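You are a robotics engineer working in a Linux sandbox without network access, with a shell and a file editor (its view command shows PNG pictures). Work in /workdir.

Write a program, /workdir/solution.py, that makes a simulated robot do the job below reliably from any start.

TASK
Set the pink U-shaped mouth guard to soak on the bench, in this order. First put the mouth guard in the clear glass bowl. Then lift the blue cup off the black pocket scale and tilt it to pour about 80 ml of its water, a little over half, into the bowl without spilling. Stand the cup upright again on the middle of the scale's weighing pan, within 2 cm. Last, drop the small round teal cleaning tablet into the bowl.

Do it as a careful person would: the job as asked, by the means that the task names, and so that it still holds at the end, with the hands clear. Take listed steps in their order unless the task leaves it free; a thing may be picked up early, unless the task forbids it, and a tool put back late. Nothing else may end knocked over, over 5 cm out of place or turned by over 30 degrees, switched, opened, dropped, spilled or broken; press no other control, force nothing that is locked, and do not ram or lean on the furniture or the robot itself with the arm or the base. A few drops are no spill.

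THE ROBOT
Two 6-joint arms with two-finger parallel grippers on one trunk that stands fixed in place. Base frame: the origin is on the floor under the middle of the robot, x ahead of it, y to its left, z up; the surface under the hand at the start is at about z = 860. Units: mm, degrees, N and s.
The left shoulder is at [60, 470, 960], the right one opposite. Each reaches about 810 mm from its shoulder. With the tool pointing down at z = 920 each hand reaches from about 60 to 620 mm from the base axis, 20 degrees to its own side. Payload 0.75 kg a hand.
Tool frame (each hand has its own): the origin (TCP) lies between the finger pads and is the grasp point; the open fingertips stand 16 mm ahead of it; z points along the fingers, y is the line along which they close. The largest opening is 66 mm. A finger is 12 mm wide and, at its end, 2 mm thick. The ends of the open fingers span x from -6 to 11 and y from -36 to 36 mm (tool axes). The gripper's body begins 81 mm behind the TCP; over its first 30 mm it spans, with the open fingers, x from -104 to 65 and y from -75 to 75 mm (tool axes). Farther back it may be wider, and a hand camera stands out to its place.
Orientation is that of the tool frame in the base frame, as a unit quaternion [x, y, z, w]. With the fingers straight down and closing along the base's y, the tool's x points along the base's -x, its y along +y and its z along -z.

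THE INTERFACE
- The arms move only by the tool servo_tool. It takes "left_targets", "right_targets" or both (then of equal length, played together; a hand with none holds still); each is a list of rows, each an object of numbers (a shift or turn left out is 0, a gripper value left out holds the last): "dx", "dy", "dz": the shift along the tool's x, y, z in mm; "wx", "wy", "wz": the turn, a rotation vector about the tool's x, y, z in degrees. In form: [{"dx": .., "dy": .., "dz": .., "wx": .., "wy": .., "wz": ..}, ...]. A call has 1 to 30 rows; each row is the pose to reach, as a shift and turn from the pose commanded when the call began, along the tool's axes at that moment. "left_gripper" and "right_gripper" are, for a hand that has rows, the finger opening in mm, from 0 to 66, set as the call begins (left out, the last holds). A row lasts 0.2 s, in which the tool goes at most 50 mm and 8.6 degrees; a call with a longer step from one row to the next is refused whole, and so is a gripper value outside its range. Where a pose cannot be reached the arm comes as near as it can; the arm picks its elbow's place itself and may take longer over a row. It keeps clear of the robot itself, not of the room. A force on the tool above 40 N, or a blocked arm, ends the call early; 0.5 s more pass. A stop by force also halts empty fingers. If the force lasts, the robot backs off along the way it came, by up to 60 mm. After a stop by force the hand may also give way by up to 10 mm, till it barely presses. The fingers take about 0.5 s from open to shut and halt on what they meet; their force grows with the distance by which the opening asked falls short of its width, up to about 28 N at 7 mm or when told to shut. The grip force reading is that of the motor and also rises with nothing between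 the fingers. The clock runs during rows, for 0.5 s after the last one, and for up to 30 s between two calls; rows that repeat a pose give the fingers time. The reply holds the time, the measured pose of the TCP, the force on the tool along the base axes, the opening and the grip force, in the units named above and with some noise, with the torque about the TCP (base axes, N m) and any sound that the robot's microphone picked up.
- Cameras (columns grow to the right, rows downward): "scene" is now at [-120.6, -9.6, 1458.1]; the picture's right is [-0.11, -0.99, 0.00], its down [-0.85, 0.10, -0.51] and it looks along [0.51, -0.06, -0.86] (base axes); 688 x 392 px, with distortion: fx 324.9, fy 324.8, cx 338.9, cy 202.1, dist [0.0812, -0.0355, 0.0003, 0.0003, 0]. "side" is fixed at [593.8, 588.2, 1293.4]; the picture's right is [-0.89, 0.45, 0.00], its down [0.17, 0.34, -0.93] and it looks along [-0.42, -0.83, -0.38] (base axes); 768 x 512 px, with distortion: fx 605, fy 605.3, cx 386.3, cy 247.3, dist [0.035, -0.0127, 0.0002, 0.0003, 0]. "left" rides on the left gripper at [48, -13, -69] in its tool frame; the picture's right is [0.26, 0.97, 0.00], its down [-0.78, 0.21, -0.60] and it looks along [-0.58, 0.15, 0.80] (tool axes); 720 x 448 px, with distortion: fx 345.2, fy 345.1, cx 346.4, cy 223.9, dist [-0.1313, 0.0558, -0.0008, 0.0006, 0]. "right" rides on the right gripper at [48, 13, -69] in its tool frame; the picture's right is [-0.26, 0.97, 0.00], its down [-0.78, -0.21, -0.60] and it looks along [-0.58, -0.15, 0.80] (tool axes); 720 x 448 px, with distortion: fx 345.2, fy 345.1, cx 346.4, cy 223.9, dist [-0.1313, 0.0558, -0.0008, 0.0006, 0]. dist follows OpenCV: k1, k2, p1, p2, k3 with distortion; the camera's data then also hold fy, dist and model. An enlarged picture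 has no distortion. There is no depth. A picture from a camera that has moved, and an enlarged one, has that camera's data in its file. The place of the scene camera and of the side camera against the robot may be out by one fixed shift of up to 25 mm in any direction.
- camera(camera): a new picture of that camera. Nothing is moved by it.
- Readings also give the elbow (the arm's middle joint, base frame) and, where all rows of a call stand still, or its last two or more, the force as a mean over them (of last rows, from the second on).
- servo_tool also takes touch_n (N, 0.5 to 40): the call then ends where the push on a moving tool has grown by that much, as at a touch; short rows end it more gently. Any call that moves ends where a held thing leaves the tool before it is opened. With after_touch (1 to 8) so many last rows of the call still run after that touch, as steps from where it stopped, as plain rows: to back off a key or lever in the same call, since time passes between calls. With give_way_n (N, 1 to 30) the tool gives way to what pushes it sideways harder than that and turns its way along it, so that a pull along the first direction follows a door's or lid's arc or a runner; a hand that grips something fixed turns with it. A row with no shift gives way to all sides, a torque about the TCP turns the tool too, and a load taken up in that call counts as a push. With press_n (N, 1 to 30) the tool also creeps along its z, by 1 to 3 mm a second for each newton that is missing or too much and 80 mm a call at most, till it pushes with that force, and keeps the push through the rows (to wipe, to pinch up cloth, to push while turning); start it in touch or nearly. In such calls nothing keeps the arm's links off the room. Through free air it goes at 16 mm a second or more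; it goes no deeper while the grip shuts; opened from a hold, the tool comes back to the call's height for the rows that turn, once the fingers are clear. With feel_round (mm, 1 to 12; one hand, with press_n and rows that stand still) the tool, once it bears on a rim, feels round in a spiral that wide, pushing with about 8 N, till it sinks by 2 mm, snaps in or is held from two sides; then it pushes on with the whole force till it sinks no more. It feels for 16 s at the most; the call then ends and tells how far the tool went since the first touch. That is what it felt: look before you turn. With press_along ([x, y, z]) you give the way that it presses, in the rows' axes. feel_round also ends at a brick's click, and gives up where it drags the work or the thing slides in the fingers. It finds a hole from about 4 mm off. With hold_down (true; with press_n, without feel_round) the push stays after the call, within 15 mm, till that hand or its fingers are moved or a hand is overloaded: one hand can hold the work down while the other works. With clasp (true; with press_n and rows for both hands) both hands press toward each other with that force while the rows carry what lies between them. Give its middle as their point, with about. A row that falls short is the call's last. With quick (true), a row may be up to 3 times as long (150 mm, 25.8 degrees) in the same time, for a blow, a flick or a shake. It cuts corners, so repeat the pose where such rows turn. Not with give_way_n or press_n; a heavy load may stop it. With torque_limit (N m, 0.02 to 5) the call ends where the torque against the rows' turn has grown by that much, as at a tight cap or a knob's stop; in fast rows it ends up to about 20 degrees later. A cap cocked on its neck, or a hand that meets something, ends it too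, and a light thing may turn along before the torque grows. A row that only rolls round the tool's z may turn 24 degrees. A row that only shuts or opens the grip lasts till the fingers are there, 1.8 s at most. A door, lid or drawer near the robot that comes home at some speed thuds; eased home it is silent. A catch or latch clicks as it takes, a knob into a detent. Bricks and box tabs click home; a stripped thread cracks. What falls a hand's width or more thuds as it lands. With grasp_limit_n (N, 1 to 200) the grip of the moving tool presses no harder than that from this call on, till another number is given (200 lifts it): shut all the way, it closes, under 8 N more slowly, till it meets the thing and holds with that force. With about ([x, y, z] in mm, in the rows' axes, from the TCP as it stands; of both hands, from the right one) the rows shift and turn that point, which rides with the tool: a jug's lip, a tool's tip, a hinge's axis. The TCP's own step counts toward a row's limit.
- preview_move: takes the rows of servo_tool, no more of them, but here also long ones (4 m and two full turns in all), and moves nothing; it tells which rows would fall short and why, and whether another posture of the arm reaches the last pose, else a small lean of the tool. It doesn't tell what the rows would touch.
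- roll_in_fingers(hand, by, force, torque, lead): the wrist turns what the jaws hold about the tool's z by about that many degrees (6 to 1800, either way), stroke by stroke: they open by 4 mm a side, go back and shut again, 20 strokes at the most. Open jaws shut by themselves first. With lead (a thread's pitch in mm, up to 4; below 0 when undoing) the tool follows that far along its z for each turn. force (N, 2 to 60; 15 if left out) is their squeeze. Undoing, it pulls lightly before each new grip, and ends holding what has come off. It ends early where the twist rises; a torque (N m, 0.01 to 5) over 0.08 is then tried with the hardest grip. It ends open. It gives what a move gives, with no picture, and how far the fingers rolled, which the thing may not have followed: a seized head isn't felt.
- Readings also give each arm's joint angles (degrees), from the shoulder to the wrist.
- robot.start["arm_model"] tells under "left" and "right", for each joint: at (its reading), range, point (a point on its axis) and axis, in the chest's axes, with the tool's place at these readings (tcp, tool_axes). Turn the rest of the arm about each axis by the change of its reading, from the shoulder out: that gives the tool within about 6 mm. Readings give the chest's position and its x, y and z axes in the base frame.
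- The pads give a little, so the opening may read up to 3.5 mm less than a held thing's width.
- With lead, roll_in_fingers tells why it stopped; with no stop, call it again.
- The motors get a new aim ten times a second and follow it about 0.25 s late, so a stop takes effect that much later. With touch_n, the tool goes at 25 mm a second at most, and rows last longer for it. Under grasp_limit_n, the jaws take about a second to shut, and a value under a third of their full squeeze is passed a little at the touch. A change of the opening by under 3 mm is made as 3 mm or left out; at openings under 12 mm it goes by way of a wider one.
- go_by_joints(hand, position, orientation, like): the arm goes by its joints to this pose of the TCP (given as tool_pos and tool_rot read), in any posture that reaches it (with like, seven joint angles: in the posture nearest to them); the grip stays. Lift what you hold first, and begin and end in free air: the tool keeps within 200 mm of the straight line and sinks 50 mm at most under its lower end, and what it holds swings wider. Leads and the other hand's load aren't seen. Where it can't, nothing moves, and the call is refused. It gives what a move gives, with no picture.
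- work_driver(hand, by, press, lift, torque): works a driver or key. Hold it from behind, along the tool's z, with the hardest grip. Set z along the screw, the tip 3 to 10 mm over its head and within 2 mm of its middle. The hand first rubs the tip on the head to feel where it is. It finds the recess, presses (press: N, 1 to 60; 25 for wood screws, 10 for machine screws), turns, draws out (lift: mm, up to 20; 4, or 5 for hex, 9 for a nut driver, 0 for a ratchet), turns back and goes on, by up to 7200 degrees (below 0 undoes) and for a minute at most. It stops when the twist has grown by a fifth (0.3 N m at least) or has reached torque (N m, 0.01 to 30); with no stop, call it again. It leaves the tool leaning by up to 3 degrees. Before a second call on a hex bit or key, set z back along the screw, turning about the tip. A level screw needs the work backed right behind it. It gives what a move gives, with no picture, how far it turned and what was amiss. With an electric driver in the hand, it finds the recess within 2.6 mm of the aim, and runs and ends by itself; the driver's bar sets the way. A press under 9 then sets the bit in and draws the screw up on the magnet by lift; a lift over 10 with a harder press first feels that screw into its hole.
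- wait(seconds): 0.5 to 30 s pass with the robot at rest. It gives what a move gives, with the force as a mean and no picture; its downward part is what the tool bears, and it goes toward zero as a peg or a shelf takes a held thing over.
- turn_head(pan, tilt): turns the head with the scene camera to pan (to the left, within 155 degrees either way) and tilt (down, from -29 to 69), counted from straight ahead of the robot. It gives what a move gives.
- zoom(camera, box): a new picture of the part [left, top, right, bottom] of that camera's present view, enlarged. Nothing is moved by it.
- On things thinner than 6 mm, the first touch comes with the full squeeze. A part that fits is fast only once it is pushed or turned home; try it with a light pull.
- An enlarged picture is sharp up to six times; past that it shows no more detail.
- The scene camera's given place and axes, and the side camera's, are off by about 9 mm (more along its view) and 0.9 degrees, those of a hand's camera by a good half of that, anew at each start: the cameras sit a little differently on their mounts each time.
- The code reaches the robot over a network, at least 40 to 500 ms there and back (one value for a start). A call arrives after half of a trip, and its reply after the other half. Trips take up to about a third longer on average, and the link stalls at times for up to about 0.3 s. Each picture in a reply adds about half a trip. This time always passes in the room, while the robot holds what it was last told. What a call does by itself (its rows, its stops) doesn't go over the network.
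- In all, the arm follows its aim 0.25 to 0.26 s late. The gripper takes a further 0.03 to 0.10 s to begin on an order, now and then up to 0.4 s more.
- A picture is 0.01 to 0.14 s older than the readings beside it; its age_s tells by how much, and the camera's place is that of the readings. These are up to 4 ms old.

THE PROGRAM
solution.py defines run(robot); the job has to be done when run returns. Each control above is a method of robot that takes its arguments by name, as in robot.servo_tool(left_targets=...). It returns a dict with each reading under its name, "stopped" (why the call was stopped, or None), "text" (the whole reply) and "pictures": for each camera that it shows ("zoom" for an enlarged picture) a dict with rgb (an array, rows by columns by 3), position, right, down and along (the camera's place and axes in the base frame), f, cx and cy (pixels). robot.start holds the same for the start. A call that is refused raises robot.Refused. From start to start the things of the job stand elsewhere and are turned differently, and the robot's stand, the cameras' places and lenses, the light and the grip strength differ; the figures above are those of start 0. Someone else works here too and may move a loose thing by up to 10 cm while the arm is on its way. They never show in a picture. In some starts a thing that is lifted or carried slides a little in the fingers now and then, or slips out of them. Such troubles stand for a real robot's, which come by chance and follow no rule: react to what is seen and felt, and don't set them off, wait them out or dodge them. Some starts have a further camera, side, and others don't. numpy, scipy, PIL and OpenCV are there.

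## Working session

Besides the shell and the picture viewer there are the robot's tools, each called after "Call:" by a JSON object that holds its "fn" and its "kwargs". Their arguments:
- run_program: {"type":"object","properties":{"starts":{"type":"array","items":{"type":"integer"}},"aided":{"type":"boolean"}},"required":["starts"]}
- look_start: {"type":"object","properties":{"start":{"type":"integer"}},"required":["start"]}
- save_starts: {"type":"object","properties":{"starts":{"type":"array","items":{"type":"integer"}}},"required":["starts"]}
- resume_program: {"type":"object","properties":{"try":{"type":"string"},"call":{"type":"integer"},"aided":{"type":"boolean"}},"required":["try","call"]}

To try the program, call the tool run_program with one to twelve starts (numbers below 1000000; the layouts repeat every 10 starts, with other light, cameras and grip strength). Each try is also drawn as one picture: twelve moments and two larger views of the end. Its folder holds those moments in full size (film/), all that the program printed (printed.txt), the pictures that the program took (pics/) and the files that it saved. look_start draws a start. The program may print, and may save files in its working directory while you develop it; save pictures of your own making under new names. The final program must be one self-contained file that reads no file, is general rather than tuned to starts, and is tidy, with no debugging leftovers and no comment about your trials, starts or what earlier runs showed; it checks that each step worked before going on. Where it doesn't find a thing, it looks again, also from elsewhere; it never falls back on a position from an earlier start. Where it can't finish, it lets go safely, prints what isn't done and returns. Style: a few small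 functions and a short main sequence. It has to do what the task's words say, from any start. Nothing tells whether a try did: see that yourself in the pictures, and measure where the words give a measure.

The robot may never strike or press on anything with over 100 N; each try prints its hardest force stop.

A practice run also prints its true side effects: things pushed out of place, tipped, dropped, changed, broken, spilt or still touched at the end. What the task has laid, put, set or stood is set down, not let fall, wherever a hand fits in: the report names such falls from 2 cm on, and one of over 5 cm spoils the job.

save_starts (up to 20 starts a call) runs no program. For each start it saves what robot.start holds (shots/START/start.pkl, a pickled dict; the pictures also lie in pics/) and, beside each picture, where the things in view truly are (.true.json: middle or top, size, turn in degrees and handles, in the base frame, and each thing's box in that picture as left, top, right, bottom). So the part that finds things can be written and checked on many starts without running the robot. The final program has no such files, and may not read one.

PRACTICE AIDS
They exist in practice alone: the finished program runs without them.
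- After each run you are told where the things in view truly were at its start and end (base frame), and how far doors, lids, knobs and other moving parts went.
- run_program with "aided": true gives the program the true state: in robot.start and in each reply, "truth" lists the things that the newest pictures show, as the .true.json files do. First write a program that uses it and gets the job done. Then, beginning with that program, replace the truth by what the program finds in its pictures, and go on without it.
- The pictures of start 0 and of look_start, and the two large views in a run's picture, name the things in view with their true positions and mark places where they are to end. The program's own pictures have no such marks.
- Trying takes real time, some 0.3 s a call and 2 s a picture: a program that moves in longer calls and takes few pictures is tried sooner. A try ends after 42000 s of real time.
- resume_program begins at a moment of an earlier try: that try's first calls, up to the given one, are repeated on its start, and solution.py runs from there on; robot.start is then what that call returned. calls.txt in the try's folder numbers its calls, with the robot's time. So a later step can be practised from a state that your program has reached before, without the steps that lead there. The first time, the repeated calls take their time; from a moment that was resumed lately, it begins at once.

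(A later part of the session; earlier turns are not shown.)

```bash
cd /workdir && cmp solution.py dev/solution_076_final.py && echo same; wc -l solution.py; cat solution.py | sed -n 1,420p
```

```text
same
810 solution.py
"""Sets a mouth guard to soak: guard into the bowl, 80 ml from the cup, cup back on the scale, tablet into the bowl.

The head camera finds the things and reads the scale; the hand cameras guide the last part of each reach.
Units are mm, degrees and grams, in the base frame.
"""
from collections import namedtuple
from contextlib import suppress
from itertools import product

import cv2
import numpy as np
from scipy.spatial.transform import Rotation

UP, LEVEL = np.array([0.0, 0.0, 1.0]), np.eye(3)
BENCH, PAN = 860.0, 879.0
WORK_AREA = np.array([400.0, -40.0, BENCH])
HAND, REACH = 200.0, 590.0       # from the wrist to the TCP, and at most from the shoulder to the wrist
TIPS = 16.0                      # how far the fingertips stand ahead of the TCP
THIN, THICK = (5, 24), (45, 70)  # openings that hold the mouth guard or the tablet, and the cup
SIDE_PITCH = 35                  # how far the hand points down while it holds the cup upright
SEAT = np.array([18, 0, 25])     # the TCP from the cup's foot: behind the pads the cup cannot squeeze out ahead
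CUP_SQUEEZE = 16                 # about the newtons at which the cup's taper alone bears its weight
WATER, LEAST_WATER = 80, 66      # grams to pour, and the least that counts as that
LIGHTEST_CUP = 40                # a scale that shows less does not bear the cup

# The tilt at which the cup runs down to a given weight, and the pour row by row, counted from that tilt.
TILT_BY_WEIGHT = (62, 72, 85, 99, 115, 127, 155, 180, 202, 236), (87, 82, 78, 74.5, 71, 68.5, 62.5, 57, 52, 42)
POUR = np.array([-23, -18, -13, -8, -4, 0, 0, 0, 0, -8, -16, -23])

# A flat thing: its hue against the bench (log red/green + j log blue/green), its size (width, length and
# the root of its area), how far the log of each of these may be off, and the height of its middle.
Patch = namedtuple("Patch", "name hue size leeway z")
GUARD = Patch("the mouth guard", 0.30 + 0.10j, (39, 57, 33), (0.35, 0.24, 0.35), BENCH + 5)
HUNG_GUARD = Patch("the mouth guard", 0.30 + 0.10j, (22, 52, 28), (0.95, 0.4, 0.45), BENCH + 52)
TABLET = Patch("the tablet", -0.65 + 0.04j, (19, 21, 19), (0.95, 0.4, 0.5), BENCH + 4)
DISPLAY = Patch("the scale's display", -0.13 + 0j, (21, 50, 31), (0.35, 0.35, 0.35), PAN - 2)

# How dark the display's figures 0 to 9 and its "g" are, in 8 rows of 6 cells.
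FIGURES = """
    146631385782671294771194771194581293287870013300 113411278821234811004810004810004810268975122222
    235521496793341294001682028720286000697774233331 135531396693231294016861003593460186298892012210
    333552225982138682183481672582567896000581000110 255552296552392211398882121186240086288782002200
    346641397693592111698982591185492185179981001200 466553465695111571003930007600029300049200011000
    245532496693492194168871383384581186287793012210 135521496692681195592396168685130193288870013200
    000000000000278575681295860085770185397695021184
""".split()


class Trouble(Exception):
    """A step did not go as it should."""


def check(condition, complaint):
    if not condition:
        raise Trouble(complaint)


# ---------------------------------------------------------------- geometry

def turn(vector):
    return Rotation.from_rotvec(vector, degrees=True).as_matrix()


def unit(v):
    return v / np.linalg.norm(v, axis=-1, keepdims=True)


def apart(a, b):
    return np.linalg.norm((a - b)[..., :2], axis=-1)


def grid(*spans):
    """All shifts within the (half width, step) of each axis."""
    return np.stack(np.meshgrid(*[np.arange(-half, half + 0.1, step) for half, step in spans]), -1).reshape(-1, 3)


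def rings(*radii_and_heights):
    angles = np.linspace(0, 2 * np.pi, 48, endpoint=False)
    return np.array([[r * np.cos(a), r * np.sin(a), z] for r, z in radii_and_heights for a in angles])


CUP, BOWL = rings((30, 0), (36, 95)), rings((39.5, 4), (48.5, 14), (58, 51))


# ---------------------------------------------------------------- pictures

class View:
    """A picture with its camera: maps between pixels and the base frame."""

    def __init__(self, picture):
        self.rgb = picture["rgb"].astype(np.float32)
        self.size = np.array(self.rgb.shape[1::-1])
        self.place = np.array(picture["position"], float)
        self.axes = Rotation.from_matrix(np.column_stack([picture[k] for k in ("right", "down", "along")])).as_matrix()
        self.f = np.array([picture["f"], picture.get("fy", picture["f"])])
        self.middle = np.array([picture["cx"], picture["cy"]])
        self.dist = np.array(picture.get("dist", np.zeros(5)), float)

    def pixels(self, points):
        local = (points - self.place) @ self.axes
        xy = local[..., :2] / np.maximum(local[..., 2:], 1.0)
        r2 = np.minimum((xy ** 2).sum(-1, keepdims=True), 2.0)
        k1, k2, p1, p2, _ = self.dist
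        skew = 2 * xy * (xy @ [p2, p1])[..., None] + r2 * [p2, p1]
        return (xy * (1 + k1 * r2 + k2 * r2 ** 2) + skew) * self.f + self.middle

    def points(self, pixels, z):
        xy = cv2.undistortPoints(((pixels - self.middle) / self.f)[:, None], np.eye(3), self.dist)[:, 0]
        rays = np.column_stack([xy, np.ones(len(xy))]) @ self.axes.T
        return self.place + rays * (z - self.place[2]) / np.minimum(rays[:, 2:], -0.05)

    def per_mm(self, place):
        return self.f[0] / np.linalg.norm(place - self.place)

    def shades(self):
        """The hue and the log brightness of each pixel, both counted from the bench's. Glare has no hue."""
        rgb = cv2.GaussianBlur(self.rgb, (0, 0), 0.8)
        red, green, blue = np.log(rgb + 8).transpose(2, 0, 1)
        unclipped = rgb.max(2) < 250
        bench = unclipped & (green >= np.median(green))
        red, blue, green = (image - np.median(image[bench]) for image in (red - green, blue - green, green))
        return (red + 1j * blue) * (unclipped | (green < 0)), green


def sample(image, pixels):
    return cv2.remap(image, np.float32(pixels), None, cv2.INTER_LINEAR, borderValue=np.nan)


def coloured(view, patch):
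    hue, light = view.shades()
    likeness = hue / patch.hue
    return (likeness.real - abs(likeness.imag) > 0.45) & (abs(likeness) < 2) & (light > -1.6)


def find_patches(view, patch, near, reach, rise=0.0):
    """The points of each thing within reach of a place whose colour and size fit, the likeliest first."""
    _, labels, stats, middles = cv2.connectedComponentsWithStats(np.uint8(coloured(view, patch)))
    found = []
    for label in 1 + np.flatnonzero(stats[1:, cv2.CC_STAT_AREA] > 30):
        points = view.points(np.argwhere(labels == label)[:, ::-1], patch.z + rise)
        pixel = np.diff(view.points(middles[label] + [[1, 0], [0, 0], [0, 1]], patch.z + rise), axis=0)
        size = *sorted(cv2.minAreaRect(np.float32(points[:, :2]))[1]), (len(points) * abs(np.cross(*pixel)[2])) ** 0.5
        misfit, way = max(abs(np.log(np.divide(size, patch.size) + 1e-6)) / patch.leeway), apart(points.mean(0), near)
        if misfit < 1 and way < reach:
            found.append((misfit + (way / reach) ** 2, points))
    return [points for _, points in sorted(found, key=lambda item: item[0])]


def find_patch(view, patch, near, reach, rise=0.0):
    found = find_patches(view, patch, near, reach, rise)
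    check(found, patch.name + " is not to be seen")
    return found[0]


def outline(view, body, R, t):
    """The edges (pairs of body points) that bound a convex body in the picture."""
    local = (body @ R.T + t - view.place) @ view.axes
    hull = cv2.convexHull(np.float32(local[:, :2] / np.maximum(local[:, 2:], 1.0)), returnPoints=False)[:, 0]
    return np.stack([body[hull], body[np.roll(hull, -1)]], 1)


def spread(view, edges, R, t, count):
    """Body points spread evenly along the edges, with their pixels and outward normals."""
    along = edges[:, 1] - edges[:, 0]
    ends = np.cumsum(np.linalg.norm(along, axis=1))
    way = (np.arange(count) + 0.5) * ends[-1] / count
    i = np.searchsorted(ends, way)
    points = edges[i, 1] - unit(along[i]) * (ends[i] - way)[:, None]
    pixels = view.pixels(points @ R.T + t)
    tangents = unit(view.pixels((points + 0.1 * unit(along[i])) @ R.T + t) - pixels + 1e-9)
    return points, pixels, tangents[:, ::-1] * [1, -1]


def search(view, image, body, R, t, shifts, gap):
    """Of the shifted places of a body, the one where the image falls off all along its outline."""
    points, _, normals = spread(view, outline(view, body, R, t), R, t, 60)
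    across = normals * gap * view.per_mm(t)
    image = cv2.GaussianBlur(image, (5, 5), 0)
    scores = []
    for part in np.array_split(shifts, len(shifts) // 20000 + 1):
        pixels = view.pixels(points @ R.T + t + part[:, None])
        fall = sample(image, pixels - across) - sample(image, pixels + across)
        scores.extend(np.nansum(np.clip(fall, -1, 1), axis=1))
    return t + shifts[np.argmax(scores)]


def fit(view, image, edges_at, R, t, reaches, slack, least):
    """Moves a body till its edges lie where the image falls off. Gives its pose and the share of edge that fits."""
    image, slack, x = cv2.GaussianBlur(image, (7, 7), 1.2), np.array(slack, float), np.zeros(6)
    for reach in np.array(reaches) * view.per_mm(t):
        now = turn(x[:3]) @ R, t + x[3:]
        points, pixels, normals = spread(view, edges_at(*now), *now, 240)
        steps = np.arange(-np.ceil(max(reach, 3)), np.ceil(max(reach, 3)) + 0.1, 0.5)
        profiles = sample(image, pixels[:, None] + steps[:, None] * normals[:, None])
        fall = np.nan_to_num(-np.gradient(profiles, 0.5, axis=1))
        k = np.clip((fall * (1 - 0.4 * (steps / steps[-1]) ** 2)).argmax(1), 1, len(steps) - 2)
        a, b, c = (fall[np.arange(len(k)), k + j] for j in (-1, 0, 1))
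        found = pixels + normals * (steps[k] + 0.25 * np.clip((a - c) / (a - 2 * b + c - 1e-9), -2, 2))[:, None]

        def misses(x):
            moved = view.pixels(points @ (turn(x[:3]) @ R).T + t + x[3:])
            return ((moved - found) * normals).sum(1) * (b > least)

        soft = max(0.5, 0.2 * reach)
        for _ in range(5):
            miss = misses(x)
            slopes = np.column_stack([(misses(x + d) - miss) / 0.01 for d in 0.01 * np.eye(6)])
            weights = 0.25 / (soft ** 2 + miss ** 2) / (1 + (miss / (3 * soft)) ** 2)
            x = x - np.linalg.solve(slopes.T * weights @ slopes + np.diag(slack ** -2),
                                    slopes.T @ (weights * miss) + x / slack ** 2)
    return turn(x[:3]) @ R, t + x[3:], np.mean((b > least) & (abs(misses(x)) < 1.5))


def fit_cup(view, R, t, reach, rise):
    blueness = (view.rgb[..., 2] - view.rgb[..., 0]) / 40
    t = search(view, blueness, CUP, R, t, grid((reach, 3), (reach, 3), (rise, 4)), 3)
    return fit(view, blueness, lambda *pose: outline(view, CUP, *pose), R, t,
               (8, 5, 3, 2, 1), (3, 3, 3, 20, 20, 0.3 + rise), 0.035)


def see_cup(view, R, t, reach, rise, least=0.25):
    """The cup's axes and the middle of its foot, within reach sideways and within rise up or down."""
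    R, t, share = fit_cup(view, R, t, reach, rise)
    check(share > least, "the cup is not to be seen")
    return R, t


def see_bowl(view, near, reach, rise=0, least=0.4):
    """The middle of the bowl's foot. Glass shows as a little bluer and darker than the bench behind it."""
    hue, light = view.shades()
    glass = np.float32((hue.imag - hue.real - 0.15 * light) / 0.025)
    glass[(abs(hue) > 0.12) | (light < -1.1)] = np.nan
    t = search(view, glass, BOWL, LEVEL, near, grid((reach, 4), (reach, 4), (0, 1)), 4)
    t = search(view, glass, BOWL, LEVEL, t, grid((16, 2), (16, 2), (rise, 4)), 2.5)
    _, t, share = fit(view, glass, lambda *pose: outline(view, BOWL, *pose), LEVEL, t,
                      (4, 3, 2, 1.5), [0.2 + rise / 8] * 3 + [15, 15, 0.3 + rise], 0.13)
    check(share > least, "the bowl is not to be seen")
    return t


def display_pose(points):
    """The middle of the scale's display, and the ways to its right and to its top, scaled to its seen length."""
    middle, sides, angle = cv2.minAreaRect(np.float32(points[:, :2]))
    right = turn(UP * (angle if sides[0] > sides[1] else angle + 90))[:, 0]
    right = right * -np.sign(right[1]) * max(sides) / DISPLAY.size[1]
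    return np.array([*middle, DISPLAY.z]), right, np.cross(UP, right)


def figure_at(view, middle, right, top):
    """The 8 by 6 cells of the figure that stands at this place of the display."""
    across, down = np.meshgrid(np.linspace(-4.4, 4.4, 24), np.linspace(-6.5, 6.5, 32))
    ink = -sample(view.rgb.mean(2), view.pixels(middle + across[..., None] * right - down[..., None] * top))
    cells = cv2.resize(ink, (6, 8), interpolation=cv2.INTER_AREA).ravel()
    return unit(cells - cells.mean())


def read_display(view, middle, right, top):
    """The grams that the scale shows; its text is centred."""
    figures = np.array([list(map(int, cells)) for cells in FIGURES], float)
    figures = unit(figures - figures.mean(1, keepdims=True))
    for count in (3, 2, 1):
        places = middle + np.outer(9.1 * np.r_[:count, count + 0.56] - 4.55 * count - 2.85, right) + 1.6 * top
        matches = np.array([[figures @ figure_at(view, place + shift, right, top) for place in places]
                            for shift in grid((1, 0.5), (1, 0.5), (0, 1))]).max(0)
        if matches[-1, 10] > 0.8 and matches[:-1, :10].max(1).min() > 0.8:
            return int("".join(map(str, matches[:-1, :10].argmax(1))))
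    raise Trouble("the scale cannot be read")


def finger_edges(width):
    corners = np.array([[14.2, 15.5, -15.3], [7.7, 2.1, 16.1], [7.7, 0, 16.1], [-2.1, 0, 16.1], [-18.5, 4.5, -30.3]])
    one = (corners + [0, width / 2, 0])[[[1, 0], [3, 2], [4, 3]]]
    return np.concatenate([one, one[:, ::-1] * [1, -1, 1]])


# ---------------------------------------------------------------- the robot

class Head:
    """The head camera. Its places are true among themselves, but lie a little off from where the arms feel them."""

    def __init__(self, robot):
        self.robot, self.rise, self.pan = robot, 0.0, None

    def face(self, pan):
        if pan != self.pan:
            self.robot.turn_head(pan=pan, tilt=48)
            self.wide, self.pan = View(self.robot.camera(camera="scene")["pictures"]["scene"]), pan

    def look(self, place, radius):
        half = self.wide.per_mm(place) * radius * self.wide.size / self.wide.size[1]
        middle = np.clip(self.wide.pixels(place - self.rise * UP), half, self.wide.size - half)
        box = [*map(float, middle - half), *map(float, middle + half)]
        view = View(self.robot.zoom(camera="scene", box=box)["pictures"]["zoom"])
        view.place[2] += self.rise
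        return view

    def survey(self, name, guess, confirm):
        """The first guess from a wide picture that a closer look confirms. The head looks to either side if need be."""
        for pan in (0, -20, 20):
            self.face(pan)
            with suppress(Trouble):
                for near in guess(self.look(WORK_AREA + [0, 9 * pan, 0], 250)):
                    with suppress(Trouble):
                        return confirm(near)
        raise Trouble(name + " is not to be seen")

    def patch(self, patch, then=lambda view, points: points):
        def confirm(points):
            view = self.look(points.mean(0), 78)
            return then(view, find_patch(view, patch, points.mean(0), 30))
        return self.survey(patch.name, lambda view: find_patches(view, patch, WORK_AREA, 430), confirm)

    def bowl_near(self, near, reach=24, least=0.4):
        return see_bowl(self.look(near + 25 * UP, 75 + 0.7 * reach), near, reach, 0, least)

    def bowl(self):
        return self.survey("the bowl", lambda view: [see_bowl(view, WORK_AREA, 300)], self.bowl_near)

    def sees_in(self, bowl, patch):
        """Whether the thing shows low in the bowl, and hardly any of it on or beside the rim."""
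        view, area = self.look(bowl + 25 * UP, 90), patch.size[2] ** 2
        places = bowl + 15 * UP + grid((90, 1), (85, 1), (0, 1))
        pixels = view.pixels(places)
        shown = sample(np.float32(coloured(view, patch)), pixels[None])[0] > 0.5
        low, high = apart(places, bowl) < 50, apart(view.points(pixels, bowl[2] + 42), bowl) < 51
        return (shown & low).sum() > max(area / 16, shown.sum() / 2) and (shown & ~low & ~high).sum() < area / 8

    def scale(self):
        """The middle of the weighing pan and the grams shown."""
        def read(view, points):
            middle, right, top = display_pose(points)
            return middle + 12.7 * right + 65.7 * top + 2 * UP, read_display(view, middle, right, top)
        return self.patch(DISPLAY, read)

    def cup(self, pan):
        """The middle of the cup's foot, on the pan or off it."""
        def guess(view):
            yield pan
            yield see_cup(view, LEVEL, pan, 210, 0)[1]

        def confirm(near):
            return see_cup(self.look(near + 45 * UP, 100), LEVEL, near, 48, 36, 0.6)[1]
        return self.survey("the cup", guess, confirm)


class Arm:
    """An arm with its camera. A pose is x, y, z, pitch and roll; the hand's heading follows from its place."""

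    def __init__(self, robot, side, yaw):
        self.robot, self.side, self.yaw = robot, side, yaw
        self.shoulder = np.add(robot.start["chest position"], robot.start["arm_model"][side]["point"][1])
        self.bench, self.aside, self.cup, self.taken = BENCH, np.zeros(3), None, None
        self.note(robot.start)
        self.adopt()
        view = View(robot.start["pictures"][side])
        R, t, _ = fit(view, -view.rgb.mean(2), lambda *_: finger_edges(self.width), self.rot, self.pos,
                      (12, 8, 4, 2, 1, 0.5), (0.35, 0.35, 0.35, 6, 6, 6), 4)
        self.mount = R.T @ view.axes, R.T @ (view.place - t)

    def note(self, reply):
        self.pos, self.width = np.array(reply[self.side + "_tool_pos"]), reply[self.side + "_width"]
        self.rot = Rotation.from_quat(reply[self.side + "_tool_rot"]).as_matrix()
        self.squeeze = reply[self.side + "_grip_force"]

    def axes(self, place, pitch=-90, roll=0):
        """The tool's axes; by default a level frame: ahead, left, up. The yaw keeps the wrist off its dead point."""
        x, y, _ = place - self.shoulder
        heading = np.degrees(np.arctan2(y, x)) + self.yaw
        return Rotation.from_euler("ZYZ", [heading, 90 + pitch, roll], degrees=True).as_matrix()

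    def steepest(self, place):
        """The steepest pitch at which the arm reaches this place without being stretched out."""
        ahead, _, up = way = (place - self.shoulder) @ self.axes(place)
        cosine = (way @ way + HAND ** 2 - REACH ** 2) / (2 * HAND * np.hypot(ahead, up))
        pitch = np.degrees(np.arccos(np.clip(cosine, -1, 1)) - np.arctan2(up, ahead))
        check(pitch > 8, "the %s arm does not reach so far" % self.side)
        return min(pitch, 90)

    def look(self):
        view = View(self.robot.camera(camera=self.side)["pictures"][self.side])
        view.axes, view.place = self.rot @ self.mount[0], self.pos + self.rot @ self.mount[1]
        return view

    def viewpoint(self, place, pitch, roll, look):
        """A place shifted for the first two looks of a reach, as the camera sees little on its own side of the hand."""
        return place + (self.axes(place, pitch, roll) @ [30, 0, 0] + self.aside) * max(1 - 0.65 * look, 0)

    def park(self):
        """Goes to a place beside the work area, out of the head's sight."""
        self.move(self.shoulder + [240, 0, 190], 90, 0)

    def play(self, poses, grip=None, **options):
        """Goes through the poses, one a row. With touch_n it ends at a touch."""
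        if grip is not None:
            options[self.side + "_gripper"] = grip
        for first in range(0, len(poses), 30):
            rows = []
            for pose in poses[first:first + 30]:
                axes = self.axes(pose[:3], *pose[3:])
                spin = Rotation.from_matrix(self.goal_axes.T @ axes).as_rotvec(degrees=True)
                shift = (pose - self.goal)[:3] @ self.goal_axes
                rows.append(dict(zip(("dx", "dy", "dz", "wx", "wy", "wz"), map(float, [*shift, *spin]))))
            reply = self.robot.servo_tool(**{self.side + "_targets": rows}, **options)
            self.note(reply)
            if reply["stopped"] or "out of reach" in reply["text"]:
                self.adopt()
                return check("touch_n" in options and reply["stopped"], "the %s arm was held up" % self.side)
            self.goal, self.goal_axes = pose, axes

    def adopt(self):
        """Takes the measured pose as the commanded one, as the robot does after a stop."""
        frame = self.axes(self.pos)
        ahead, _, up = self.rot[:, 2] @ frame
        pitch = np.degrees(np.arctan2(-up, ahead))
        x, y, _ = self.rot[:, 0] @ self.axes(self.pos, pitch)
        self.goal, self.goal_axes = np.array([*self.pos, pitch, np.degrees(np.arctan2(y, x))]), self.rot

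    def move(self, place=None, pitch=None, roll=None, step=25, **options):
        """Goes straight there, in rows of step mm or 5 degrees, with the hand flatter where the reach asks for it."""
        goal = [*(self.goal[:3] if place is None else place),
```

```bash
cd /workdir && sed -n 420,900p solution.py
```

```text
        goal = [*(self.goal[:3] if place is None else place),
                self.goal[3] if pitch is None else pitch, self.goal[4] if roll is None else roll]
        path = np.linspace(self.goal, goal, 300)
        path[1:, 3] = [min(pose[3], self.steepest(pose[:3])) for pose in path[1:]]
        turns = Rotation.from_matrix([self.axes(pose[:3], *pose[3:]) for pose in path])
        rows = np.cumsum(np.maximum(np.linalg.norm(np.diff(path[:, :3], axis=0), axis=1) / step,
                                    np.degrees((turns[1:] * turns[:-1].inv()).magnitude()) / 5) + 1e-6)
        marks = np.linspace(0, rows[-1], int(rows[-1]) + 2)[1:]
        self.play(path[1:][np.searchsorted(rows, marks)], **options)

    def shift(self, way, **options):
        self.move(self.goal[:3] + way, **options)

    def steer(self, place, pitch=None, roll=None, step=8, **options):
        """Moves so that the reading, which trails the command, comes to this place."""
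        self.move(self.goal[:3] + place - self.pos, pitch, roll, step, **options)

    def grip(self, width, force=200):
        self.robot.servo_tool(**{self.side + "_targets": [{}], self.side + "_gripper": width}, grasp_limit_n=force)
        self.note(self.robot.wait(seconds=0.8))

    def holds(self, least, most):
        self.note(self.robot.wait(seconds=0.5))
        return least < self.width < most and self.squeeze > 3


# ---------------------------------------------------------------- the mouth guard and the tablet

def pinch(arm, patch, points, front_of, depth, twist=0):
    """Picks a thing up by its foremost part, of this depth, and gives the way to its front.

    The fingers close along that way, turned by twist."""
    for look, height in enumerate((150, 90, 58, 36, 28, 28, 28, 28, 28, 28)):
        if look:
            points = find_patch(arm.look(), patch, points.mean(0), 70 if look == 1 else 22, arm.bench - BENCH)
        if look < 2:
            front = front_of(points)
            x, y, _ = front @ arm.axes(points.mean(0), 90, arm.goal[4])
            roll = arm.goal[4] + (np.degrees(np.arctan2(-x, y)) + twist + 90) % 180 - 90
        spot = points[points @ front > (points @ front).max() - depth].mean(0)
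        spot[:2] -= 11 * arm.rot[:2, 2]       # a slanting hand's pads lie ahead of the TCP
        if look > 4 and apart(spot, arm.pos) < 2.5:
            break
        opening = 66 if look < 2 else 40      # wide open, the fingers hide less
        (arm.steer if look else arm.move)(arm.viewpoint(spot + height * UP, 90, roll, look), 90, roll, grip=opening)
    check(apart(spot, arm.pos) < 6, "the hand does not come over " + patch.name)
    hang = 20 * abs(arm.rot[2, 1]) - TIPS * arm.rot[2, 2]
    arm.steer(spot + (hang - 18) * UP, step=2, touch_n=8)
    if arm.pos[2] - hang < BENCH + 15:
        arm.bench = np.clip(arm.pos[2] - hang, BENCH - 8, BENCH + 8)
    arm.grip(0, 15)
    arm.taken = arm.pos, *arm.goal[3:]
    arm.shift(125 * UP, step=15)
    check(arm.holds(*THIN), patch.name + " is not in the fingers")
    return front


def let_go_in_bowl(arm, bowl, roll, reach, aim):
    """Carries what the hand holds into the bowl and opens there.

    It reaches so far from the fingertips along the tool's y; aim is the TCP's way from the bowl's middle
    and the height of its lowest part."""
    for look, back in enumerate((90, 55, 20, 0)):
        pitch = arm.steepest(bowl + arm.axes(bowl) @ [20, 0, 55])
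        axes = arm.axes(bowl, pitch, roll)
        hang = -min((axes @ [0, y, TIPS])[2] for y in (0, reach))
        place = arm.viewpoint(bowl + (66 + hang) * UP - back * axes[:, 2], pitch, roll, look)
        (arm.steer if look else arm.move)(place, pitch, roll, 20)
        if back:
            bowl = see_bowl(arm.look(), bowl, *((8, 6) if look else (60, 12)), 0.2)
    check(arm.holds(*THIN), "it slipped out of the fingers")
    leeway = arm.axes(bowl) @ [min(90 - pitch, 36) / 4, 0, max(58 - pitch, 0)]     # for the lower finger, at the rim
    for height in (35, 12, 0):
        arm.steer(bowl + aim + leeway + (hang + height) * UP, pitch, step=6)
    arm.grip(arm.width + 8)
    arm.shift(60 * UP, step=8)
    arm.shift(25 * UP - 60 * axes[:, 2])


def front_of(points):
    """The way from a U's open side, the longest edge of its hull, to its bend."""
    hull = points[cv2.convexHull(np.float32(points[:, :2]), returnPoints=False)[:, 0]]
    edges = np.roll(hull, -1, axis=0) - hull
    longest = np.linalg.norm(edges, axis=1).argmax()
    across = np.cross(UP, unit(edges[longest]))
    return across * np.sign(across @ (points.mean(0) - hull[longest]))


class Job:
    """The steps. Each looks how things stand, says True if it is done, and else has a go at it."""

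    def __init__(self, robot):
        self.head, self.left, self.right = Head(robot), Arm(robot, "left", -20), Arm(robot, "right", 0)
        self.full, self.aim, self.hold = None, WATER, None
        self.left.park()
        self.right.park()

    def level_head(self):
        """The cup's size tells how high the head camera truly is."""
        pan, grams = self.head.scale()
        self.head.rise += (PAN if grams > LIGHTEST_CUP else BENCH) - self.head.cup(pan)[2]
        return True

    def pick_up_guard(self, bowl):
        """Takes it by its bend or, if the water has tossed it astride the rim, by its outer leg.

        Gives the roll, reach and aim with which to lay it in the bowl."""
        arm = self.right
        if self.full:
            points = self.head.patch(HUNG_GUARD)
            if apart(points.mean(0), bowl) < 72:
                pinch(arm, HUNG_GUARD, points, lambda _: unit((points.mean(0) - bowl) * [1, 1, 0]), 18, 90)
                return 90, 0, 26 * UP
        ends = -np.sign(pinch(arm, GUARD, self.head.patch(GUARD), front_of, 9) @ arm.rot[:, 1])
        return -90 * ends, 37 * ends, arm.axes(bowl) @ [12, 0, 10]

    def put_guard_in(self):
        arm, bowl = self.right, self.head.bowl()
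        if not arm.holds(*THIN):
            if self.head.sees_in(bowl, GUARD):
                return True
            self.hold = self.pick_up_guard(bowl)
        let_go_in_bowl(arm, bowl, *self.hold)

    def drop_tablet_in(self):
        arm, bowl = self.right, self.head.bowl()
        if not arm.holds(*THIN):
            if self.head.sees_in(bowl, TABLET):
                return True
            pinch(arm, TABLET, self.head.patch(TABLET), lambda points: arm.axes(points.mean(0))[:, 1], 30)
        let_go_in_bowl(arm, bowl, 90, 0, 36 * UP)

    def pour_water(self):
        if self.left.cup:
            return self.left.cup.stand()
        pan, grams = self.head.scale()
        foot, to_pour = self.head.cup(pan), False
        if grams > LIGHTEST_CUP and apart(foot, pan) < 30:
            self.full = self.full or grams
            to_pour = self.full - grams < LEAST_WATER
            if not to_pour and apart(foot, pan) < 15:
                print("Poured %d g; the cup stands %.0f mm off the middle." % (self.full - grams, apart(foot, pan)))
                return True
        bowl = self.head.bowl()
        cup = HeldCup(self.left, self.head, foot, pan)
        cup.lift()
        if to_pour:
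            cup.pour(cup.follow(bowl), grams, self.full - self.aim)
            self.aim += 6       # if that was too little, the same tilt again would add nothing
        cup.stand()


# ---------------------------------------------------------------- the cup

class HeldCup:
    """The cup, gripped from the side, low and deep in the fingers. Places given to it are the head's."""

    def __init__(self, arm, head, foot, pan):
        """Reaches round the cup and grips it, looking anew before each step."""
        self.arm, self.head = arm, head
        frame = arm.axes(foot)
        arm.move(foot + frame @ [-100, 0, 200], grip=66)
        arm.move(foot + frame @ [-110, 0, 135] + arm.aside, SIDE_PITCH + 13, step=20)
        R, t = see_cup(arm.look(), LEVEL, foot, 60, 24)
        arm.steer(t + frame @ [-95, 0, 50], SIDE_PITCH, 12, step=15)
        arm.move(roll=0)       # the wrist's play now lies as it will in the pour
        R, t = see_cup(arm.look(), R, t, 18, 12)
        self.up = R[:, 2] @ arm.axes(arm.pos)
        self.axis = UP @ arm.axes(foot, SIDE_PITCH)
        for back, rise in ((72, 22), (55, 15), (42, 10), (30, 6)):
            frame = arm.axes(t)
            arm.steer(t + R[:, 2] * (20 + rise) - back * frame[:, 0], *(self.attitude(t, R[:, 2]) if back > 50 else ()))
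            R, t = see_cup(arm.look(), R, t, 15, 4 * (back > 50))
        check(abs((t + 20 * R[:, 2] - arm.pos) @ arm.axes(t)[:, 1]) < 4, "the fingers are not in line with the cup")
        for back in (30, 14, 0):
            arm.steer(t + frame @ SEAT - back * frame[:, 0], step=5)
        arm.grip(0, CUP_SQUEEZE)
        arm.cup, self.offset, self.pan, self.stood = self, t - foot, pan + t - foot, R[:, 2]
        self.note(R, t)

    def note(self, R, t):
        """Keeps the cup's axes and foot in the tool frame."""
        self.axes, self.foot = self.arm.rot.T @ R, (t - self.arm.pos) @ self.arm.rot
        self.axis = self.axes[:, 2]

    def attitude(self, place, up):
        """The pitch and roll that set the cup's axis along up."""
        ahead, left, _ = np.degrees((up - self.arm.axes(place, SIDE_PITCH) @ self.axis) @ self.arm.axes(place))
        return SIDE_PITCH + np.clip(ahead, -10, 35), -left / np.cos(np.radians(SIDE_PITCH))

    def foot_now(self):
        return self.arm.pos + self.arm.rot @ self.foot

    def look(self):
        """Measures how the cup sits in the fingers: near its last seat, or else slid down and swung between them."""
        arm, view, fits = self.arm, self.arm.look(), []
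        for slides, swings in ((range(-6, 7, 3), [0]), (range(-6, 76, 3), range(-32, 17, 8))):
            for slide, swing in product(slides, swings):
                rot = arm.rot @ turn([0, swing, 0])
                R, t, share = fit_cup(view, rot @ self.axes, arm.pos + rot @ (self.foot - slide * self.axis), 9, 2)
                fits.append((share - np.linalg.norm(t - self.foot_now()) / 500, R, t))
            merit, R, t = max(fits, key=lambda item: item[0])
            if merit > 0.26:
                break
        check(merit > 0.12, "the cup is not to be seen")
        self.note(R, t)

    def check_grip(self):
        check(self.arm.holds(*THICK), "the cup slipped out of the fingers")
        self.look()
        check(-self.foot @ self.axis < SEAT[2] + 13, "the cup has slid down in the fingers")

    def offset_here(self):
        """The way from where the head sees the cup now to where the arm feels it."""
        R, t = self.arm.rot @ self.axes, self.foot_now()
        middle = t + 48 * R[:, 2]
        R, t = see_cup(self.head.look(middle - self.offset, 100), R, t - self.offset, 18, 16, 0.5)
        return middle - t - 48 * R[:, 2]

    def lift(self):
        """Lifts the cup and feels whether it comes along: if it slides, its taper pushes the fingers apart."""
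        arm, width = self.arm, self.arm.width
        check(arm.holds(*THICK), "the cup is not in the fingers")
        for _ in range(8):
            arm.shift(17 * UP, step=10)
            check(-2.5 < arm.width - width < 1.3, "the cup has slid down in the fingers")
        self.check_grip()

    def roll_for(self, tilt, place, axes):
        """How far a hand at this place, with these axes, has to roll to tilt the cup by so much."""
        rolls = np.arange(0, -140, -0.1)
        cosines = turn(np.outer(rolls, UP)) @ self.axis @ axes.T @ self.arm.axes(place) @ self.up
        return rolls[np.argmax(cosines < np.cos(np.radians(tilt)))]

    def pouring_pose(self, bowl, grams):
        """The place and pitch that bring the lip low over the bowl, a little short of its middle.

        Far out the hand has to lie flatter, and then keeps higher, so that the gripper's body clears the rim."""
        tilt, place, pitch = np.interp(grams, *TILT_BY_WEIGHT), bowl, SIDE_PITCH
        for _ in range(6):
            axes = self.arm.axes(place, pitch)
            axes = axes @ turn(UP * self.roll_for(tilt, place, axes))
            axis = axes @ self.axis
            lip = axes @ self.foot + 95 * axis + 36 * unit(axis * axis[2] - UP)
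            ahead = unit(axis * [1, 1, 0])
            place = bowl - 18 * ahead + 6 * np.cross(UP, ahead) + (77 + 1.5 * max(30 - pitch, 0)) * UP - lip
            pitch = min(self.arm.steepest(place + 10 * UP), SIDE_PITCH)
        return place, pitch

    def carry(self, place):
        self.arm.move(place, SIDE_PITCH, 0, step=15)

    def follow(self, bowl):
        """Waits beside the bowl, where the hand does not hide it from the head. Gives its place now."""
        for _ in range(3):
            self.carry(bowl + self.offset + [-10, 150, 150])
            bowl, before = self.head.bowl_near(bowl, 120), bowl
            if apart(bowl, before) < 15:
                return bowl
        raise Trouble("the bowl does not stay in its place")

    def check_bowl(self, bowl):
        """The hand may hide the bowl now, but the head must not see it elsewhere."""
        seen = bowl
        with suppress(Trouble):
            seen = self.head.bowl_near(bowl, 120, 0.55)
        check(apart(seen, bowl) < 12, "the bowl was moved")

    def pour(self, bowl, grams, wanted):
        """Pours the cup down to the wanted weight in one even sweep: a trickle would run down its wall."""
        arm = self.arm
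        self.check_grip()
        place, pitch = self.pouring_pose(bowl + self.offset, wanted)
        ready = self.roll_for(min(np.interp(grams, *TILT_BY_WEIGHT) - 15, 50), place, arm.axes(place, pitch))
        self.carry(place + 75 * UP)
        self.check_bowl(bowl)
        arm.move(place + 25 * UP, pitch, ready)
        self.check_grip()
        place = self.pouring_pose(bowl + self.offset_here(), wanted)[0]
        arm.steer(place + 38 * UP)       # the arm may sag by so much on a move sideways
        for _ in range(2):
            arm.shift(min(place[2] - arm.pos[2], 0) * UP, step=8)
        self.check_bowl(bowl)
        tilts = np.interp(wanted, *TILT_BY_WEIGHT) + POUR
        rolls = [ready + self.roll_for(tilt, arm.pos, arm.rot) for tilt in tilts]
        arm.play([np.array([*arm.goal[:4], roll]) for roll in (*rolls, ready)])

    def bring_back(self):
        """Brings the cup over the pan, wherever that is now."""
        arm, height = self.arm, self.pan[2] + 115 - self.foot @ self.axis
        arm.shift(max(height - arm.goal[2], 1) * UP, step=10)
        self.carry(arm.goal[:3])
        self.carry(np.array([*self.pan[:2], height]))
        with suppress(Trouble):
            self.pan = self.head.scale()[0] + self.offset
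        with suppress(Trouble):
            self.look()

    def set_down(self):
        """Lowers the cup upright onto the pan, till it is down or the arm begins to press."""
        arm, attitude = self.arm, self.attitude(self.pan, self.stood)
        place = self.pan - arm.axes(self.pan, *attitude) @ self.foot
        arm.move(place + 32 * UP, *attitude, step=10)
        for height in (12, 3, -2, -2, -2):
            if place[2] + height + 3 < arm.pos[2] < arm.goal[2] + 15:
                arm.steer(place + height * UP, step=4)
        arm.shift((arm.pos[2] + 4 - arm.goal[2]) * UP)       # the arm no longer presses, but stays down

    def release(self):
        """Draws the open fingers back, above the pan and below the cup's wider part.

        From high on the cup they go down on a slant, or the gripper's body would come to rest on the rim."""
        arm, frame = self.arm, self.arm.axes(self.arm.pos)
        depth, _, height = (arm.pos - self.foot_now()) @ frame
        below = arm.pos - frame @ [max(depth - 11, 0), 0, height]
        arm.grip(66)
        arm.cup = None
        for back, low, high in ((0, 27, 60), (14, 27, 47), (29, 28, 36), (46, 31, 33), (66, 35, 35)):
            arm.steer(below + frame @ [-back, 0, np.clip(height, low, high)], min(arm.goal[3], SIDE_PITCH), step=5)

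    def stand(self):
        """Stands the cup on the pan and lets go of it. A hand that has lost the cup only rises off it."""
        arm = self.arm
        if not arm.holds(*THICK):
            arm.grip(min(arm.width + 15, 66))
            arm.cup = None
            return arm.shift(arm.axes(arm.pos) @ [-20, 0, 100], step=10)
        with suppress(Trouble):
            self.look()
        if np.linalg.norm(self.foot_now() - self.pan) > 60:
            self.bring_back()
        if np.linalg.norm(self.foot_now() - self.pan) > 8:
            self.set_down()
        self.release()


# ---------------------------------------------------------------- the sequence

def clear(arm):
    """Takes the hand up and away; a hand that points ahead draws back first."""
    if arm.pos[2] < BENCH + 220 and not arm.cup:
        if arm.pos[2] < BENCH + 120 and arm.goal[3] < SIDE_PITCH + 11:
            arm.shift(arm.axes(arm.pos) @ [-55, 0, 20], step=10)
        arm.move(np.array([*(arm.pos - 30 * arm.axes(arm.pos)[:, 0])[:2], BENCH + 200]), arm.goal[3])
        arm.park()


def let_go(arm):
    """Puts what the hand still holds back where it was, and clears the hand."""
    if arm.cup:
        arm.cup.stand()
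    elif arm.taken and arm.holds(*THIN):
        place, pitch, roll = arm.taken
        arm.move(place + 125 * UP, pitch, roll)
        arm.steer(place + 30 * UP)
        arm.steer(place + 4 * UP, step=4)
        arm.grip(40)
    clear(arm)


def see_through(robot, arms, step, name):
    """Has up to seven goes at a step; after trouble the hands look from elsewhere. Says whether it is done."""
    for go in range(7):
        try:
            for arm in arms:
                clear(arm)
            if step():
                return True
        except (Trouble, robot.Refused) as trouble:
            print("Trouble in %s: %s." % (name, trouble))
            for arm in arms:
                arm.aside = turn(135 * go * UP) @ [20, 0, 0]
    return False


def run(robot):
    job = Job(robot)
    arms = job.left, job.right
    steps = [(job.level_head, "finding the scale"),
             (job.put_guard_in, "putting the mouth guard in the bowl"),
             (job.pour_water, "pouring the water and standing the cup back"),
             (job.put_guard_in, "keeping the mouth guard in the water"),
             (job.drop_tablet_in, "dropping the tablet in the bowl")]
    for index, (step, name) in enumerate(steps):
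        if not see_through(robot, arms, step, name):
            for arm in arms:
                with suppress(Trouble, robot.Refused):
                    let_go(arm)
            print("Not done: " + "; ".join(name for _, name in steps[index:]) + ".")
            return
    print("Done.")
```

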